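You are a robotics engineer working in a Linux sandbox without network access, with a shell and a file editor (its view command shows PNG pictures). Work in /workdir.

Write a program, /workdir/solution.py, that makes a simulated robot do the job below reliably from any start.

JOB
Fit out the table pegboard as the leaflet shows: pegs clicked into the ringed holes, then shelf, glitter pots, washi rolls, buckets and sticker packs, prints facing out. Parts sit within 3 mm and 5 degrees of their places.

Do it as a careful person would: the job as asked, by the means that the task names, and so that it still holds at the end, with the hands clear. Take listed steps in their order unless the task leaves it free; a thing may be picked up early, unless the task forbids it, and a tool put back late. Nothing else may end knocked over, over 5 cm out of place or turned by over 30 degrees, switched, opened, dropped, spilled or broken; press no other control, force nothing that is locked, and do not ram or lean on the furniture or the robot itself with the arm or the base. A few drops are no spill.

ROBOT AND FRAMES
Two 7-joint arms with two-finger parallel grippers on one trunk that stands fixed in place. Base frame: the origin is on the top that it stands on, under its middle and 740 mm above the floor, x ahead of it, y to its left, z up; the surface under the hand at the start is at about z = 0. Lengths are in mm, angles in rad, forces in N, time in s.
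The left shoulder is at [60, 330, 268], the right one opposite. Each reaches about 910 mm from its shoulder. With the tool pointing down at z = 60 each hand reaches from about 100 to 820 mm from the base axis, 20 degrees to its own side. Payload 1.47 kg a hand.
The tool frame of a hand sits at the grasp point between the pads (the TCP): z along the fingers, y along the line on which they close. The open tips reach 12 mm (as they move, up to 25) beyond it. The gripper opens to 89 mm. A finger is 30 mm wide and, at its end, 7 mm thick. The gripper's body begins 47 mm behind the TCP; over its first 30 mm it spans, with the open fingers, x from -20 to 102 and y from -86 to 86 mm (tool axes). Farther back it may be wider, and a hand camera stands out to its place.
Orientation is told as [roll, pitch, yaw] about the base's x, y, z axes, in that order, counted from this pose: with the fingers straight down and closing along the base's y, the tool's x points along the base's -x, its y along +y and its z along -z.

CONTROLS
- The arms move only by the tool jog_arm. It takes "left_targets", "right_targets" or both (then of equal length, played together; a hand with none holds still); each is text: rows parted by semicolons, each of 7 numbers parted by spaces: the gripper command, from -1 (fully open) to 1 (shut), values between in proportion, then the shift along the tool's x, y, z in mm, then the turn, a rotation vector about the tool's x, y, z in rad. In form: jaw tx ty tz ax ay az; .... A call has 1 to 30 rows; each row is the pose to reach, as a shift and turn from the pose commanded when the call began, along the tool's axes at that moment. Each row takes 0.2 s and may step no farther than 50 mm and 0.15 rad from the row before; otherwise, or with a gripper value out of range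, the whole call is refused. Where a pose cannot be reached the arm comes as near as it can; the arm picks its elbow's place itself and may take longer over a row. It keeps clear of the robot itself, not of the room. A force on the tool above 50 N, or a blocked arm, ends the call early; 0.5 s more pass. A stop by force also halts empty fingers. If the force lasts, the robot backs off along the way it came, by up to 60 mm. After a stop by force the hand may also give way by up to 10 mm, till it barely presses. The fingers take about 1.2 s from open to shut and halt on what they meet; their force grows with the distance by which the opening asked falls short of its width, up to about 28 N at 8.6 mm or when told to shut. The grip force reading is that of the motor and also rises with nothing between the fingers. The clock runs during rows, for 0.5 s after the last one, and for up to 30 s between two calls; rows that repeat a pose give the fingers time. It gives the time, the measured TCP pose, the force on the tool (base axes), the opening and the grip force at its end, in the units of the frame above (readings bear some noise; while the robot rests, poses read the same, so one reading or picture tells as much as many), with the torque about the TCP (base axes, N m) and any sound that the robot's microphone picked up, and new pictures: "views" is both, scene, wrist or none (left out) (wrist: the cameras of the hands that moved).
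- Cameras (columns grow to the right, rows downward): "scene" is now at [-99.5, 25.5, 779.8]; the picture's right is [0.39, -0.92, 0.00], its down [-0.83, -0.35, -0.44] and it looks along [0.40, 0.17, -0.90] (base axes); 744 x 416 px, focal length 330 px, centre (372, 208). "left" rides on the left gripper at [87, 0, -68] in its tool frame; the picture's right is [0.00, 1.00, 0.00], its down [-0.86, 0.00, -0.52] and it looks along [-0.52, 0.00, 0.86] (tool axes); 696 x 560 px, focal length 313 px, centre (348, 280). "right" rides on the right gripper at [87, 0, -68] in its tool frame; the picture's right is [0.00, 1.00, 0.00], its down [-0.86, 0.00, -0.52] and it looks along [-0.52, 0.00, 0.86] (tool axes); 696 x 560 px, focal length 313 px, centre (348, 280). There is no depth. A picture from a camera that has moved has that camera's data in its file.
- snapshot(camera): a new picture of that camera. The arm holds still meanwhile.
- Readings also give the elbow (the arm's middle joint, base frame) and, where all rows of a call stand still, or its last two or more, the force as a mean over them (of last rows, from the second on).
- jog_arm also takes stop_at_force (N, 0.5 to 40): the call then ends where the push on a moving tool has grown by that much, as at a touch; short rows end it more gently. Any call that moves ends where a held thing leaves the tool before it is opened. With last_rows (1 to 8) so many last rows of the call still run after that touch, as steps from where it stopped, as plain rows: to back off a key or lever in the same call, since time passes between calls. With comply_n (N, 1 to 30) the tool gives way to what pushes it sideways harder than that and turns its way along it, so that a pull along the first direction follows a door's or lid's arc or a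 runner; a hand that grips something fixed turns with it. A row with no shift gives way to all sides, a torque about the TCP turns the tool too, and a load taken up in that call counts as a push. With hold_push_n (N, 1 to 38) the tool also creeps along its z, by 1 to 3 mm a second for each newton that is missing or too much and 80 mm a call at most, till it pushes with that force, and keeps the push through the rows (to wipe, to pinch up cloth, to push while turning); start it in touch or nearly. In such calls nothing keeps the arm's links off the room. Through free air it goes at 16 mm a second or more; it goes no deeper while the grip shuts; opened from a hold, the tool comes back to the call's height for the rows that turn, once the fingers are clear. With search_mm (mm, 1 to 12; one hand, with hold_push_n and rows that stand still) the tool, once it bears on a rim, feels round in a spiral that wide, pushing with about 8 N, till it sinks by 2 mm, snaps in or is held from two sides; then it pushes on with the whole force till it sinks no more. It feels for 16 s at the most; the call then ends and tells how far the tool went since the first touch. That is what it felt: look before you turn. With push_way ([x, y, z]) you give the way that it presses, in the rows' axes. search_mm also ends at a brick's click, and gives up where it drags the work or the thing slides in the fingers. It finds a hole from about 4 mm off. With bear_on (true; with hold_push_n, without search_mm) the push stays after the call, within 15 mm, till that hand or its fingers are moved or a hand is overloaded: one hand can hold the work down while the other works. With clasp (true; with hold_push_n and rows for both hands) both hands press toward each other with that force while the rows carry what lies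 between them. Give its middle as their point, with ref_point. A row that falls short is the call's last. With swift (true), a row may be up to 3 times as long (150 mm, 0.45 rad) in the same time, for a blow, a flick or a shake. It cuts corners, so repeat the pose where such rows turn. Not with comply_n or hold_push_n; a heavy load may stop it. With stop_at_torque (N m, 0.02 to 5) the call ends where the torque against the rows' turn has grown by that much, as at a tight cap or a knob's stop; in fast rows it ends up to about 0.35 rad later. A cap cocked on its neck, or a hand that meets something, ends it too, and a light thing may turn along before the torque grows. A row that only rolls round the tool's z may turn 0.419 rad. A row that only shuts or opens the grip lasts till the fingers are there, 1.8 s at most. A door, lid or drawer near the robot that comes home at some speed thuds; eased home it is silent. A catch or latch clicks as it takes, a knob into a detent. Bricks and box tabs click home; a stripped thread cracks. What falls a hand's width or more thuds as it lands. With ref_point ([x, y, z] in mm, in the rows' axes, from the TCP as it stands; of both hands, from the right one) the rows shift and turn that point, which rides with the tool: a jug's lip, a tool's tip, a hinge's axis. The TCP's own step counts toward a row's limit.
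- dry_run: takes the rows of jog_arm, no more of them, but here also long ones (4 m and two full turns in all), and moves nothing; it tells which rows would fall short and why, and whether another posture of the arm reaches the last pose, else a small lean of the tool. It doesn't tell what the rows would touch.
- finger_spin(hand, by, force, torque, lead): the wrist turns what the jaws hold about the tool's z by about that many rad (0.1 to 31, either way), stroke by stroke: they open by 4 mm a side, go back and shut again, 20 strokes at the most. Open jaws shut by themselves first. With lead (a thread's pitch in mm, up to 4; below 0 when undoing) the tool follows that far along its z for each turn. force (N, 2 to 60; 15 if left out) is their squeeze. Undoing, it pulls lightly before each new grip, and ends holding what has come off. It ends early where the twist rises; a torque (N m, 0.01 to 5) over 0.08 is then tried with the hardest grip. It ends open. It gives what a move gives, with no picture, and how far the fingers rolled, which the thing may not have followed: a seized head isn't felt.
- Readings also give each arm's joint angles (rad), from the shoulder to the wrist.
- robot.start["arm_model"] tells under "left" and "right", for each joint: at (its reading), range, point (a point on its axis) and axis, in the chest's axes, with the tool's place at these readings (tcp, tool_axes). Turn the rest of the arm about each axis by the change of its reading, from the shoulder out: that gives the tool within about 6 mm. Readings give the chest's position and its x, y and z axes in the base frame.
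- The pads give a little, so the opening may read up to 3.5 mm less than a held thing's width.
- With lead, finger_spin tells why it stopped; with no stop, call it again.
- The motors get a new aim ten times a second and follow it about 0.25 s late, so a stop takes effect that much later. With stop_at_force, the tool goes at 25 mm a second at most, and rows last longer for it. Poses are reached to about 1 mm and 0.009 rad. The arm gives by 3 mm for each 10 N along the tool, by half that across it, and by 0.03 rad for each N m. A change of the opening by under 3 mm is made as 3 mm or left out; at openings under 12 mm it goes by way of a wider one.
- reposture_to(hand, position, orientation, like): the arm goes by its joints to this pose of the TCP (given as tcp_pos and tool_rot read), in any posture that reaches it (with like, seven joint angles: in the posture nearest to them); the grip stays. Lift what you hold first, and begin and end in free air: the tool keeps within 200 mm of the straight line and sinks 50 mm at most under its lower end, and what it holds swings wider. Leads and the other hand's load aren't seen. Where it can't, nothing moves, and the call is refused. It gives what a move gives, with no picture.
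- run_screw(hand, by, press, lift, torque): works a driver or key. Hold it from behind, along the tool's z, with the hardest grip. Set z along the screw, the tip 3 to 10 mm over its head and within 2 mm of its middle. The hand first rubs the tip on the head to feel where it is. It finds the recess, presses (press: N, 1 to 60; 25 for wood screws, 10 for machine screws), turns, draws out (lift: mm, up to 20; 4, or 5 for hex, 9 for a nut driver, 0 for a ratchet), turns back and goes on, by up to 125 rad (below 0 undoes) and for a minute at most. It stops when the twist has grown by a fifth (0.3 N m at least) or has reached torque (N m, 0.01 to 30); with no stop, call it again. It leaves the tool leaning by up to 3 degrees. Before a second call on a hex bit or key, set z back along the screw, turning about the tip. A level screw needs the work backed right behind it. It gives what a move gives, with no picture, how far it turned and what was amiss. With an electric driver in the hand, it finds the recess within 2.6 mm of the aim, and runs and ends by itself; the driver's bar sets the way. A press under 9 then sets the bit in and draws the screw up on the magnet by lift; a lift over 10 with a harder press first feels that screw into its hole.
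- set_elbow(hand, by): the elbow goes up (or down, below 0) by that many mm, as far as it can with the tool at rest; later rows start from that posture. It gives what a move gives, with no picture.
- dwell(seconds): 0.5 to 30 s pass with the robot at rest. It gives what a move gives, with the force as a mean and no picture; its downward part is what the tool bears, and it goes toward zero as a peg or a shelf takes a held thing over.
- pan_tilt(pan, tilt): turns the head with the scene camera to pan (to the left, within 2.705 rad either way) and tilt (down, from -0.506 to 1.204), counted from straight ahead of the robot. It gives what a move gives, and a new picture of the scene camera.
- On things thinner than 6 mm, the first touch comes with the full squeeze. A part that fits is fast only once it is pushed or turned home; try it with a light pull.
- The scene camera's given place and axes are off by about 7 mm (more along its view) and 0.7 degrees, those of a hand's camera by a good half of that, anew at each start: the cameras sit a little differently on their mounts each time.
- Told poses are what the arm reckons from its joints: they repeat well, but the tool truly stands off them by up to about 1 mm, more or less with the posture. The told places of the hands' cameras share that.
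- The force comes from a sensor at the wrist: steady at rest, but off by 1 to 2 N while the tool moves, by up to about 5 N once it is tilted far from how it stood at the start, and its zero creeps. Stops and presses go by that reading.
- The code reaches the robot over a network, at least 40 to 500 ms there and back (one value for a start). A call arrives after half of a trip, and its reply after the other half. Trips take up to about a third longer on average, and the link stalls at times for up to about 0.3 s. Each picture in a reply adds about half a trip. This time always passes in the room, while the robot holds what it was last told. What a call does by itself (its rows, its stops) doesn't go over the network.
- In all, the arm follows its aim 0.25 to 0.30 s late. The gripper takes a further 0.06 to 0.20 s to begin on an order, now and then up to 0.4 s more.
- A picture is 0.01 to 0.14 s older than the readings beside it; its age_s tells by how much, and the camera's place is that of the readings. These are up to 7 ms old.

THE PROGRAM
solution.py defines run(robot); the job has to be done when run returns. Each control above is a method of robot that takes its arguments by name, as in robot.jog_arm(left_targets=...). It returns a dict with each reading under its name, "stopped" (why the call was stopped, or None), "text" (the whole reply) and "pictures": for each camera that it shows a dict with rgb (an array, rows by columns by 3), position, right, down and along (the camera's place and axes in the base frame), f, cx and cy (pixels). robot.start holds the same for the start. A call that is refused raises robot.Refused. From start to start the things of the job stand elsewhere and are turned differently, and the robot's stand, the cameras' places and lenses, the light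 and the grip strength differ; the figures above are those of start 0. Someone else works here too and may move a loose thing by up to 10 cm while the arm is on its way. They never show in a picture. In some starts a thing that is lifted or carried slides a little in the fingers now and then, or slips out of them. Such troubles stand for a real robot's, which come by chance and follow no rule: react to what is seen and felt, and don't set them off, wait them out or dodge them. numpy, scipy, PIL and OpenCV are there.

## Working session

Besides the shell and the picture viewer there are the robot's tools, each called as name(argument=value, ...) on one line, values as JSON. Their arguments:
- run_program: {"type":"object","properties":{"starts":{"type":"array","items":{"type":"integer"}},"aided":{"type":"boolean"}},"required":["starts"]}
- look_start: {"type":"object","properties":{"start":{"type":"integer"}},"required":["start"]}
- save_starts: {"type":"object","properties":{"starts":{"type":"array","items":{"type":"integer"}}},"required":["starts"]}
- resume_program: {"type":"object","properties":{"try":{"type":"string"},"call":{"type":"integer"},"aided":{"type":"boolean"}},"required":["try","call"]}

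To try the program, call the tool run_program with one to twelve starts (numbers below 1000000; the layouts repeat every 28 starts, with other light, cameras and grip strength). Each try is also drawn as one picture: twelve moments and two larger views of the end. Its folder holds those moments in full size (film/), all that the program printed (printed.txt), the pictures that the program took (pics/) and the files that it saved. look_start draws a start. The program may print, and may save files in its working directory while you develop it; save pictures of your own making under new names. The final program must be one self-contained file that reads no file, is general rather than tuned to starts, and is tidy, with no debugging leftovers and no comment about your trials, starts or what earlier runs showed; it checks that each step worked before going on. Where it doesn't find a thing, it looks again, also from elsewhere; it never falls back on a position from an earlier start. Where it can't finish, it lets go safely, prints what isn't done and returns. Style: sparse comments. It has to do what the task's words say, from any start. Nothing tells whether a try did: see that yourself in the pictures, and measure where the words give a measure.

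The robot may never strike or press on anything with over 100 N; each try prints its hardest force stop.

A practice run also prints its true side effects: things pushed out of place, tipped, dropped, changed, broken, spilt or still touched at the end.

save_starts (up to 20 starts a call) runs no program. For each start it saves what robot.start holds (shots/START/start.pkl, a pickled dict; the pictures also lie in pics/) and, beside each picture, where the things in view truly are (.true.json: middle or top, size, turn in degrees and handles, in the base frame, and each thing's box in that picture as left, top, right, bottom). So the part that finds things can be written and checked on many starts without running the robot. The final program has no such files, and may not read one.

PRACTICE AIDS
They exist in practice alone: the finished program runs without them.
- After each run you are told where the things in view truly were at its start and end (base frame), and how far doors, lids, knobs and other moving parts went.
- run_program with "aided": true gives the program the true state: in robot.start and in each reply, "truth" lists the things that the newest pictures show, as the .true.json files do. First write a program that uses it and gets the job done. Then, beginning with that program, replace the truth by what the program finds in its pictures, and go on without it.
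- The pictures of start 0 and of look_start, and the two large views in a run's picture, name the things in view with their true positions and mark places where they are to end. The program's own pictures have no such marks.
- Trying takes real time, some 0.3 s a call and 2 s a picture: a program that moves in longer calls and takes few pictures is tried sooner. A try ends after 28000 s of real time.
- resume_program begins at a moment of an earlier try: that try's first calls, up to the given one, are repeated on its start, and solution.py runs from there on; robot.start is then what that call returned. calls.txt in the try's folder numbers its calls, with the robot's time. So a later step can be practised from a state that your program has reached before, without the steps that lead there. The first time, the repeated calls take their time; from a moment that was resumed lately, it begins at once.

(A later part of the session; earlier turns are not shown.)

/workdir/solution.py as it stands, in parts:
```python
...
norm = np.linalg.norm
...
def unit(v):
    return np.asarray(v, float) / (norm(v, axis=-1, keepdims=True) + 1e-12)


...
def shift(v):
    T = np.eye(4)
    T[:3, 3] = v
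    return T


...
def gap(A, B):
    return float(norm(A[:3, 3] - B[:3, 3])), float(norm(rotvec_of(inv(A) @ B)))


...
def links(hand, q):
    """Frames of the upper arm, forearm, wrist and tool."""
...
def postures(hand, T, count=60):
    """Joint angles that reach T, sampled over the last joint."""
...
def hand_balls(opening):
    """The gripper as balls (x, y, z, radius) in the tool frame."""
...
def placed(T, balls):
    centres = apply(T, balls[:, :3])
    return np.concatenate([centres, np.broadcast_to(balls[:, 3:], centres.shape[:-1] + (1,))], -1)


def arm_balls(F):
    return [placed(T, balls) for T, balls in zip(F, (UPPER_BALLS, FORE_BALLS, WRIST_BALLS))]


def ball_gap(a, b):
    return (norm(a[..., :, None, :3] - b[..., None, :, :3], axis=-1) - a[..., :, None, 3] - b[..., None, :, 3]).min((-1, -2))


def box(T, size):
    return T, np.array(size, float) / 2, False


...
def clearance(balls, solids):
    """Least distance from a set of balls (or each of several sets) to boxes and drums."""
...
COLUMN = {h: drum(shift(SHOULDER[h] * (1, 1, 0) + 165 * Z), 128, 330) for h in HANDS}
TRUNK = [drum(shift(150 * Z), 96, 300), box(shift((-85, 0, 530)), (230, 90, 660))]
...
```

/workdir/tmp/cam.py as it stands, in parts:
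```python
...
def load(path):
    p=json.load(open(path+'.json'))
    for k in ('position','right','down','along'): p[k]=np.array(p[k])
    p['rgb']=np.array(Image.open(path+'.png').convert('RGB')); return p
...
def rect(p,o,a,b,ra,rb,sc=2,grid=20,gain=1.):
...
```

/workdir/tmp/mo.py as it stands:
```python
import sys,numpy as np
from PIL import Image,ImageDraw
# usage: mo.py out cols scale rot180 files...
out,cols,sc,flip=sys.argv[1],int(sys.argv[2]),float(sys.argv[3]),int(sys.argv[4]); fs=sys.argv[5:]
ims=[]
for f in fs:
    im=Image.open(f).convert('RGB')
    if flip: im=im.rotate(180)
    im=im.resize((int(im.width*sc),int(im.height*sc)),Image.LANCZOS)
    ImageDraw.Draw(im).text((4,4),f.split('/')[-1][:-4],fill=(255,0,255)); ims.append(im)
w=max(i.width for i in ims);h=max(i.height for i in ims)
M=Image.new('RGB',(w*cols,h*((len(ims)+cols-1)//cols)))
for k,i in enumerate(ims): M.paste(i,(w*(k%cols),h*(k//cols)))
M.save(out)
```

```bash
cd /workdir && head -5 runs/010_start0/calls.txt | cut -c1-300; grep -n -i "stop\|force" runs/010_start0/calls.txt | cut -c1-330 | head; cat > tmp/t.py <<'E'
import pickle,sys
sys.path.insert(0,'.')
from solution import *
L=pickle.load(open('runs/010_start0/hops.pkl','rb'))
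for i,(h,q0,q,ok,qe) in enumerate(L):
    if ok and abs(qe-q).max()>.2:
        T=links(h,np.array([q0,q,qe]))[3]
        print(i,h,q0,q,qe,T[:,:3,3].round().tolist())
E
python3 tmp/t.py
```

```text
1 3.6 s reposture_to
2 6.0 s reposture_to
3 8.3 s reposture_to
4 11.8 s reposture_to
5 15.1 s reposture_to
12 left [-0.92  0.11  0.29  2.13  0.07  1.06  0.46] [-0.94  0.02  0.91  2.3   0.44 -1.3  -1.32] [-0.92  0.2   0.68  2.36  0.15 -0.13 -0.35] [[424.0, 573.0, 150.0], [570.0, 465.0, 560.0], [625.0, 483.0, 190.0]]
13 left [-0.92  0.2   0.68  2.36  0.15 -0.13 -0.35] [-0.49 -0.37  1.07  2.31  0.23 -1.51 -0.64] [-1.04  0.22  0.8   2.35  0.06 -0.23 -0.34] [[625.0, 483.0, 190.0], [366.0, 48.0, 685.0], [640.0, 481.0, 218.0]]
14 left [-1.04  0.22  0.8   2.35  0.06 -0.23 -0.34] [-0.18  0.21  1.28  2.28  0.75 -0.42 -1.43] [-1.1   0.29  0.88  2.29 -0.05 -0.18 -0.33] [[640.0, 481.0, 218.0], [442.0, -143.0, 305.0], [661.0, 462.0, 222.0]]
15 left [-1.1   0.29  0.88  2.29 -0.05 -0.18 -0.33] [-0.74  0.61  1.57  2.56  1.21 -0.83 -1.19] [-1.11  0.34  0.93  2.27 -0.08 -0.2  -0.32] [[661.0, 462.0, 222.0], [488.0, 132.0, 144.0], [672.0, 436.0, 224.0]]
49 left [-1.37 -0.61  1.58  2.31  0.96  1.45  2.34] [-1.77 -0.57  0.93  2.65 -1.23 -1.18  0.54] [-1.33 -0.46  1.18  2.54 -0.57  0.3   1.44] [[369.0, 133.0, 113.0], [494.0, 413.0, 322.0], [520.0, 454.0, 202.0]]
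50 left [-1.33 -0.46  1.18  2.54 -0.57  0.3   1.44] [-1.8  -0.55  1.27  2.75 -1.39 -1.25  0.78] [-1.41 -0.46  1.2   2.57 -0.73  0.07  1.33] [[520.0, 454.0, 202.0], [444.0, 279.0, 202.0], [542.0, 440.0, 203.0]]
147 right [ 0.62  0.23  0.35  2.31 -0.87  0.4  -0.78] [-0.06 -0.05  0.82  2.22 -0.72  0.62 -1.81] [ 0.16 -0.04  0.6   2.22 -0.74  0.64 -1.8 ] [[357.0, 86.0, 87.0], [483.0, -7.0, 238.0], [483.0, -7.0, 239.0]]
154 right [ 0.7   0.07 -0.4   0.84 -1.79  2.59  2.41] [ 0.37  0.86 -1.78  1.81 -1.56  0.02 -2.23] [ 0.42  0.65 -1.67  1.82 -1.7   0.21 -2.25] [[237.0, -461.0, 763.0], [412.0, -887.0, 467.0], [412.0, -886.0, 466.0]]
157 right [ 0.45  0.41 -2.41  2.28 -1.55 -0.32 -2.43] [ 0.13 -0.    0.15  1.51 -1.17  1.47  1.18] [ 0.34  0.   -0.06  1.5  -1.17  1.47  1.19] [[20.0, -862.0, 377.0], [597.0, -402.0, 573.0], [597.0, -403.0, 574.0]]
207 right [ 0.89  0.46 -2.14  1.98 -2.55 -1.39  1.  ] [ 1.33  0.04 -0.38  1.3  -1.48 -0.11  0.6 ] [ 1.55  0.04 -0.6   1.3  -1.45 -0.12  0.58] [[301.0, -537.0, 322.0], [321.0, 226.0, 780.0], [320.0, 226.0, 781.0]]
```

View /workdir/runs/010_start0/film.png

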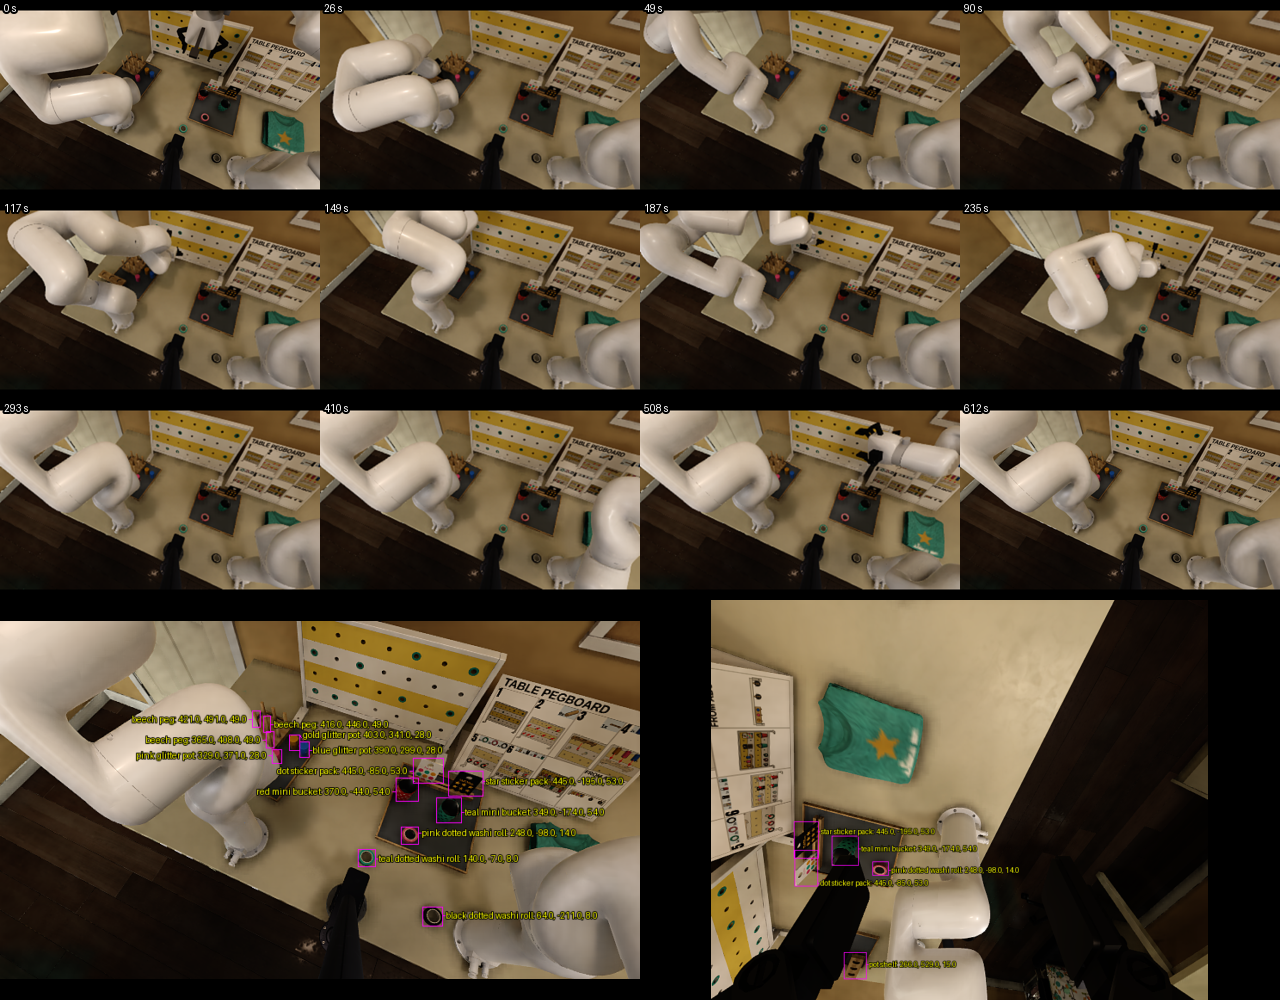

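```bash
cd /workdir && cat > tmp/t.py <<'E'
import pickle,sys
sys.path.insert(0,'.')
from solution import *
L=pickle.load(open('runs/010_start0/hops.pkl','rb'))
board=[box(shift((576+150,129,177)),(304,524,356))]
B=hand_balls(89)
for i in (12,49):
    h,q0,q,ok,qe=L[i]
    Q=np.linspace(q0,q,21);F=links(h,Q);E=links(h,qe)
    print(i,'stop hand',clearance(placed(E[3],B),board),'arm',[clearance(b,board) for b in arm_balls(E)], 'tcp',E[3][:3,3],'z',E[3][:3,2],'x',E[3][:3,0],'wrist',E[2][:3,3])
    for k in range(6,15): print(k,F[3][k][:3,3],F[3][k][:3,2],F[2][k][:3,3],np.round(gap(F[3][k],E[3]),2),clearance(placed(F[3][k],B),board).round(), [clearance(b[k],board).round() for b in arm_balls(F)])
import re
C=[float(l.split()[1]) for l in open('runs/010_start0/calls.txt')]
print(len(C),len(L))
E
python3 tmp/t.py; sed -n 12,22p runs/010_start0/calls.txt
```

```text
12 stop hand -2.3160273211753406 arm [array(200.), array(200.), np.float64(49.03855851395976)] tcp [625.4  482.52 189.93] z [ 0.68  0.11 -0.72] x [0.72 0.07 0.69] wrist [408.18 426.16 317.7 ]
6 [583.38 577.95 226.76] [ 0.5   0.14 -0.85] [407.39 503.19 400.32] [110.58   0.47] 200.0 [np.float64(200.0), np.float64(200.0), np.float64(200.0)]
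7 [602.62 575.16 248.19] [ 0.58  0.18 -0.79] [410.57 492.07 399.52] [111.78   0.34] 200.0 [np.float64(200.0), np.float64(200.0), np.float64(200.0)]
8 [619.04 571.37 271.34] [ 0.66  0.21 -0.72] [413.43 480.87 398.7 ] [120.67   0.24] 200.0 [np.float64(200.0), np.float64(200.0), np.float64(115.0)]
9 [632.46 566.62 295.88] [ 0.73  0.25 -0.64] [415.94 469.62 397.84] [135.45   0.2 ] 200.0 [np.float64(200.0), np.float64(200.0), np.float64(108.0)]
10 [642.72 560.97 321.46] [ 0.78  0.28 -0.55] [418.12 458.32 396.96] [154.12   0.26] 200.0 [np.float64(200.0), np.float64(200.0), np.float64(102.0)]
11 [649.74 554.45 347.72] [ 0.83  0.31 -0.46] [419.95 446.98 396.03] [175.12   0.37] 60.0 [np.float64(200.0), np.float64(200.0), np.float64(98.0)]
12 [653.44 547.12 374.33] [ 0.87  0.33 -0.36] [421.44 435.62 395.06] [197.39   0.5 ] 55.0 [np.float64(200.0), np.float64(200.0), np.float64(96.0)]
13 [653.82 539.03 400.92] [ 0.9   0.36 -0.26] [422.59 424.25 394.06] [220.27   0.63] 54.0 [np.float64(200.0), np.float64(200.0), np.float64(96.0)]
14 [650.89 530.23 427.14] [ 0.91  0.38 -0.15] [423.4  412.89 393.  ] [243.3    0.76] 56.0 [np.float64(200.0), np.float64(200.0), np.float64(97.0)]
49 stop hand 2.523793039064344 arm [array(200.), array(200.), array(200.)] tcp [520.46 454.23 201.51] z [ 0.39  0.58 -0.71] x [0.37 0.61 0.7 ] wrist [357.19 344.45 368.78]
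6 [500.12 422.33 173.61] [ 0.15  0.4  -0.9 ] [391.52 305.08 376.45] [47.    1.11] 29.0 [np.float64(200.0), np.float64(200.0), np.float64(51.0)]
7 [514.99 455.24 196.78] [ 0.23  0.49 -0.84] [387.06 323.12 378.06] [7.3  0.95] 35.0 [np.float64(200.0), np.float64(200.0), np.float64(50.0)]
8 [528.21 481.8  220.49] [ 0.31  0.55 -0.77] [381.63 340.68 379.5 ] [34.36  0.79] 36.0 [np.float64(200.0), np.float64(200.0), np.float64(50.0)]
9 [539.82 501.9  243.54] [ 0.39  0.6  -0.7 ] [375.29 357.74 380.77] [66.43  0.63] 39.0 [np.float64(200.0), np.float64(200.0), np.float64(53.0)]
10 [549.73 515.63 264.87] [ 0.47  0.62 -0.63] [368.05 374.22 381.85] [92.96  0.49] 43.0 [np.float64(200.0), np.float64(200.0), np.float64(58.0)]
11 [557.77 523.3  283.64] [ 0.55  0.62 -0.56] [359.98 390.1  382.74] [113.61   0.39] 44.0 [np.float64(200.0), np.float64(200.0), np.float64(66.0)]
12 [563.68 525.34 299.22] [ 0.62  0.6  -0.5 ] [351.11 405.31 383.44] [128.35   0.35] 37.0 [np.float64(200.0), np.float64(200.0), np.float64(200.0)]
13 [567.11 522.33 311.29] [ 0.69  0.57 -0.45] [341.51 419.82 383.95] [137.35   0.41] 27.0 [np.float64(200.0), np.float64(200.0), np.float64(200.0)]
14 [567.68 514.88 319.76] [ 0.76  0.51 -0.41] [331.21 433.6  384.26] [141.04   0.52] 19.0 [np.float64(200.0), np.float64(200.0), np.float64(200.0)]
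232 217
12 33.0 s reposture_to
13 34.6 s reposture_to
14 37.2 s reposture_to
15 38.8 s reposture_to
16 41.7 s reposture_to
17 43.1 s reposture_to
18 44.3 s reposture_to
19 45.6 s reposture_to
20 48.7 s reposture_to
21 51.4 s reposture_to
22 54.1 s reposture_to
```

```bash
cd /workdir && cat > tmp/t.py <<'E'
import pickle,sys
sys.path.insert(0,'.')
from solution import *
L=pickle.load(open('runs/010_start0/hops.pkl','rb'))
C=[float(l.split()[1]) for l in open('runs/010_start0/calls.txt')]
rows=[]
for i,(h,q0,q,ok,qe) in enumerate(L):
    if not ok: print('first ref',i);break
    dt=C[i+3]-C[i+2]
    P=links(h,np.linspace(q0,q,41))[3];p=P[:,:3,3]
    d=unit(p[-1]-p[0]);s=np.clip((p-p[0])@d,0,norm(p[-1]-p[0]));dev=norm(p-p[0]-s[:,None]*d,axis=1).max()
    rot=sum(gap(a,b)[1] for a,b in zip(P,P[1:]))
    rows.append((i,dt,abs(q-q0).max(),abs(q-q0).argmax(),norm(np.diff(p,axis=0),axis=1).sum(),rot,dev,min(p[0,2],p[-1,2])-p[:,2].min(),abs(qe-q).max(),q0[5]*q[5]<0))
R=np.array(rows,float)
print(R[np.argsort(R[:,2])])
E
python3 tmp/t.py
```

```text
first ref 21
[[  4.     1.3    0.23   5.    70.88   0.01   2.08   0.     0.08   0.  ]
 [ 20.     1.2    0.24   2.    51.35   0.02   2.37   0.     0.06   0.  ]
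 [  3.     1.5    0.53   0.   121.6    0.08   2.59   0.     0.06   0.  ]
 [  8.     1.6    0.56   4.   113.94   0.11   8.73   0.     0.01   0.  ]
 [ 11.     1.6    0.58   5.   209.06   0.01  14.76   0.     0.08   0.  ]
 [  9.     1.6    0.6    4.   142.62   0.13  12.56   0.     0.01   0.  ]
 [  6.     1.6    0.61   5.   105.34   0.65  13.23   3.04   0.04   0.  ]
 [ 18.     2.7    0.88   4.   440.28   1.41  64.02   0.     0.06   0.  ]
 [ 17.     2.7    0.91   5.   639.89   1.31 126.44   0.15   0.05   0.  ]
 [ 14.     1.2    1.09   6.   704.92   1.42 105.19   0.     1.09   0.  ]
 [ 16.     3.1    1.18   6.   382.26   1.32  36.54   0.     0.09   0.  ]
 [ 15.     1.3    1.26   4.   415.75   0.5   72.88   0.     1.29   0.  ]
 [ 13.     1.4    1.37   5.   796.09   2.01 155.12   0.     1.28   0.  ]
 [ 10.     2.6    1.48   0.   695.67   1.71 136.5    0.63   0.05   0.  ]
 [  1.     3.3    2.15   6.   212.49   2.44  15.59   0.     0.02   0.  ]
 [  0.     3.5    2.31   6.   455.53   1.85  92.43   0.     0.01   0.  ]
 [ 12.     2.9    2.36   5.   577.47   2.82 155.09   0.     1.16   1.  ]
 [  2.     3.9    2.65   6.   417.89   3.42  54.45   0.     0.03   0.  ]
 [  5.     3.9    2.68   4.   640.09   1.25 173.55   0.     0.02   1.  ]
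 [  7.     4.1    2.87   6.   748.44   3.81 223.3    0.     0.01   1.  ]
 [ 19.     5.     3.65   4.   601.43   2.05  93.91  27.41   0.06   0.  ]]
```

```bash
cd /workdir && cat > tmp/t.py <<'E'
import pickle,sys
sys.path.insert(0,'.')
import solution
from solution import *
L=pickle.load(open('runs/010_start0/hops.pkl','rb'))
for i in (12,13,14,15,49,50):
    h,q0,q,ok,qe=L[i]
    Q=postures(h,links(h,q)[3],600)
    D=Q-q0;s=(D@(qe-q0))/(D*D).sum(1);r=norm(q0+D*s[:,None]-qe,axis=1);k=r.argmin()
    print(i,'like',q,'best',Q[k],'s',s[k].round(2),'res',q0+D[k]*s[k]-qe)
ok=np.array([l[4] for l in L if l[3] and abs(l[4]-l[2]).max()<.2]);print('q4 max',np.sort(ok[:,3])[-8:],'q6 min',np.sort(ok[:,5])[:12])
e=np.array([abs(l[4]-l[2]).max() for l in L if l[3]]);print(np.percentile(e,[50,75,90,95]))
B=hand_balls(89)
def selfgap(h,q):
    F=links(h,q);u,f,w=arm_balls(F);t=placed(F[3],B)
    return [round(float(v)) for v in (ball_gap(t,f),ball_gap(t,u),ball_gap(w,u),ball_gap(f[3:],u[:2]),clearance(t,[COLUMN[h]]),clearance(w,[COLUMN[h]]),clearance(f[2:],[COLUMN[h]]),clearance(np.vstack([f,w,t]),TRUNK))]
for h,q in [('left',[-1.23,-0.48,0.05,2.98,-2.49,-0.72,0.83]),('right',[-0.4,-0.6,0.69,2.58,-2.38,-1.09,-0.62]),('right',[-0.86,-0.79,0.85,2.9,-2.78,-0.3,2.3]),('right',[-0.84,0.53,2.03,2.95,-1.46,0.98,2.43]),('right',[-0.63,0.8,1.72,2.68,-1.79,1.38,-0.88]),('right',[-0.66,0.85,1.46,2.96,-2.48,1.7,2.43]),('left',L[12][2]),('left',L[49][2])]:
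    print('ref',np.array(q),selfgap(h,np.array(q)))
G=np.array([selfgap(l[0],l[4]) for l in L if l[3] and abs(l[4]-l[2]).max()<.2]);print(np.sort(G,0)[:8])
E
python3 tmp/t.py
```

```text
12 like [-0.94  0.02  0.91  2.3   0.44 -1.3  -1.32] best [-1.    0.03  0.97  2.3   0.44 -1.3  -1.32] s 0.49 res [-0.04 -0.13 -0.05 -0.15  0.11  0.04 -0.06]
13 like [-0.49 -0.37  1.07  2.31  0.23 -1.51 -0.64] best [ 2.35 -1.49 -0.88  2.43  2.83  1.05  0.82] s -0.04 res [ 0.    0.04 -0.07  0.   -0.01  0.05 -0.05]
14 like [-0.18  0.21  1.28  2.28  0.75 -0.42 -1.43] best [-0.47  1.55  1.88  2.25 -2.24  1.14  0.37] s 0.04 res [ 0.08 -0.02 -0.03  0.06  0.01  0.02  0.02]
15 like [-0.74  0.61  1.57  2.56  1.21 -0.83 -1.19] best [ 2.44 -1.06 -1.5   2.5   1.16 -1.21 -1.42] s -0.01 res [-0.03 -0.03 -0.03  0.02  0.01  0.02  0.  ]
49 like [-1.77 -0.57  0.93  2.65 -1.23 -1.18  0.54] best [-1.37 -0.4   0.61  2.67 -1.26 -0.96  0.43] s 0.54 res [-0.04 -0.04 -0.12 -0.04  0.33 -0.16 -0.13]
50 like [-1.8  -0.55  1.27  2.75 -1.39 -1.25  0.78] best [-1.75 -0.48  1.22  2.76 -1.41 -1.17  0.76] s 0.16 res [ 0.   -0.   -0.01  0.01  0.02 -0.01  0.  ]
q4 max [2.84 2.85 2.85 2.89 2.91 2.94 2.96 3.02] q6 min [-1.53 -1.47 -1.42 -1.4  -1.39 -1.27 -1.23 -1.22 -1.21 -1.21 -1.2  -1.2 ]
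[0.03 0.06 0.1  0.16]
ref [-1.23 -0.48  0.05  2.98 -2.49 -0.72  0.83] [17, 95, 44, 46, 20, 2, 24, 200]
ref [-0.4  -0.6   0.69  2.58 -2.38 -1.09 -0.62] [18, 102, 124, 127, 70, 104, 129, 117]
ref [-0.86 -0.79  0.85  2.9  -2.78 -0.3   2.3 ] [17, 150, 62, 63, 200, 20, 45, 200]
ref [-0.84  0.53  2.03  2.95 -1.46  0.98  2.43] [18, 212, 138, 53, 200, 200, 41, 22]
ref [-0.63  0.8   1.72  2.68 -1.79  1.38 -0.88] [17, 263, 194, 108, 200, 200, 113, 200]
ref [-0.66  0.85  1.46  2.96 -2.48  1.7   2.43] [18, 232, 141, 51, 200, 200, 51, 93]
ref [-0.94  0.02  0.91  2.3   0.44 -1.3  -1.32] [14, 228, 152, 165, 200, 200, 200, 200]
ref [-1.77 -0.57  0.93  2.65 -1.23 -1.18  0.54] [19, 221, 146, 114, 200, 200, 112, 200]
[[  5  75  56  37  27   1   7  12]
 [  6  80  61  52  34   5  31  13]
 [  7  88  62  56  35  10  43  20]
 [  8  90  64  61  37  26  44  23]
 [ 10  97  67  66  38  34  55  23]
 [ 11 103  68  74  41  40  61  30]
 [ 14 104  72  74  41  41  62  30]
 [ 15 105  94  76  41  52  65  31]]
```

```bash
cd /workdir
python3 tmp/mo.py tmp/m0.png 4 0.62 0 shots/{1,2,3,5,8,9,11,13,14,17,19,20,22,24,26,27}/pics/000_scene.png
```

```text
(no output)
```

View /workdir/tmp/m0.png

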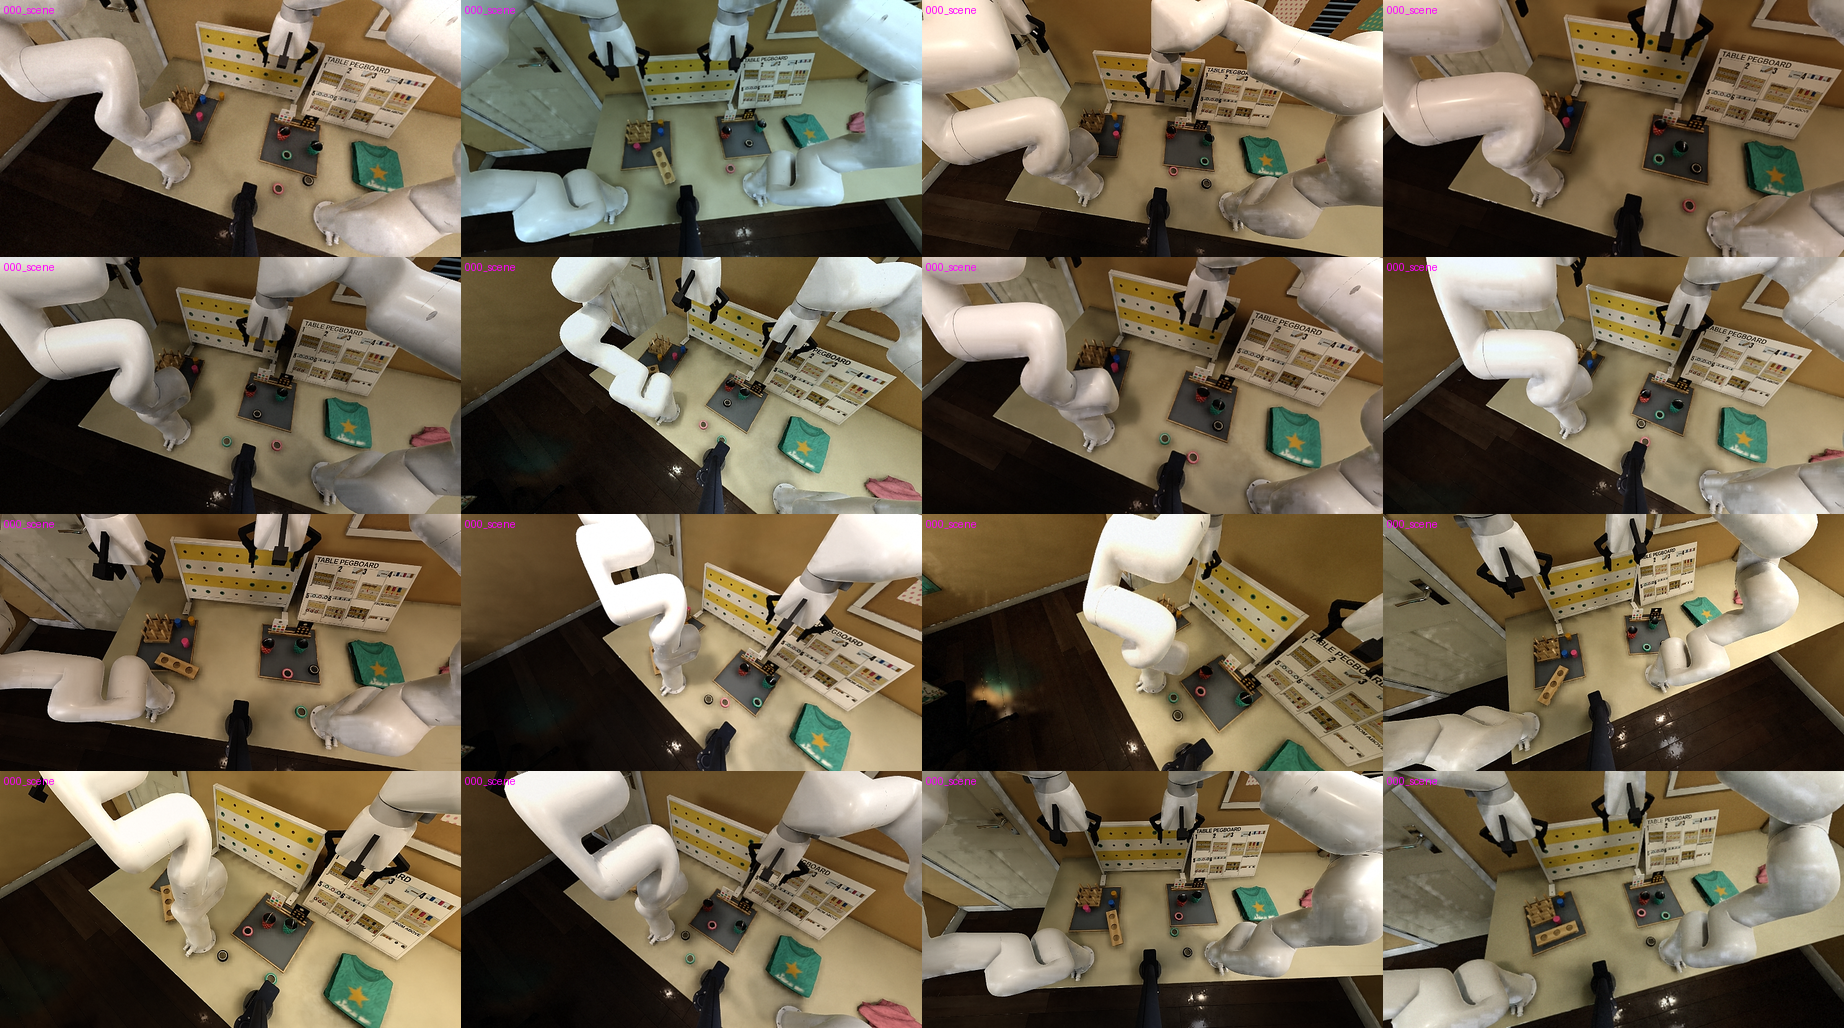

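```bash
cd /workdir && cat > tmp/t.py <<'E'
import sys,json,glob,collections; sys.path.insert(0,'tmp')
from cam import *
from scipy.spatial.transform import Rotation as Rot
N=collections.Counter()
for f in glob.glob('shots/*/pics/*.true.json'):
    for t in json.load(open(f))['things']: N[(t['name'],tuple(t.get('size',())))]+=1
print(N); d=np.load('tmp/d0.npy');print(d)
P='runs/008_start0/pics/'
p=load(P+'037_right')
A=np.stack([p['right'],p['down'],p['along']],1);p['position']=p['position']+A@d[:3];A=A@Rot.from_rotvec(d[3:6]).as_matrix();p['right'],p['down'],p['along']=A.T
a=rect(p,(0,0,12),(0,-1,0),(-1,0,0),(-10,270),(-500,-190),3,20,1.4)
p=load('runs/005_start0/pics/022_left')
b=rect(p,(0,0,12),(0,-1,0),(-1,0,0),(-580,-260),(-500,-190),3,20,1.4)
Image.fromarray(np.hstack([b,a])).save('tmp/m0.png')
E
python3 tmp/t.py
```

```text
Counter({('beech peg', (12.0, 12.0, 85.0)): 429, ('pot shelf', (190.0, 54.0, 23.0)): 84, ('gold glitter pot', (30.0, 30.0, 44.0)): 84, ('pink glitter pot', (30.0, 30.0, 44.0)): 84, ('blue glitter pot', (30.0, 30.0, 44.0)): 84, ('black dotted washi roll', (44.0, 44.0, 15.0)): 84, ('pink dotted washi roll', (44.0, 44.0, 15.0)): 84, ('teal mini bucket', (59.0, 51.0, 96.0)): 84, ('red mini bucket', (59.0, 51.0, 96.0)): 84, ('star sticker pack', (62.0, 4.0, 95.0)): 84, ('dot sticker pack', (62.0, 4.0, 95.0)): 84, ('teal dotted washi roll', (44.0, 44.0, 15.0)): 75})
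[ 1.23320141e+00 -3.82436910e+00  2.62034395e+00  1.76665230e-03
  3.75255086e-03 -1.59346559e-03  3.53959695e-04]
```

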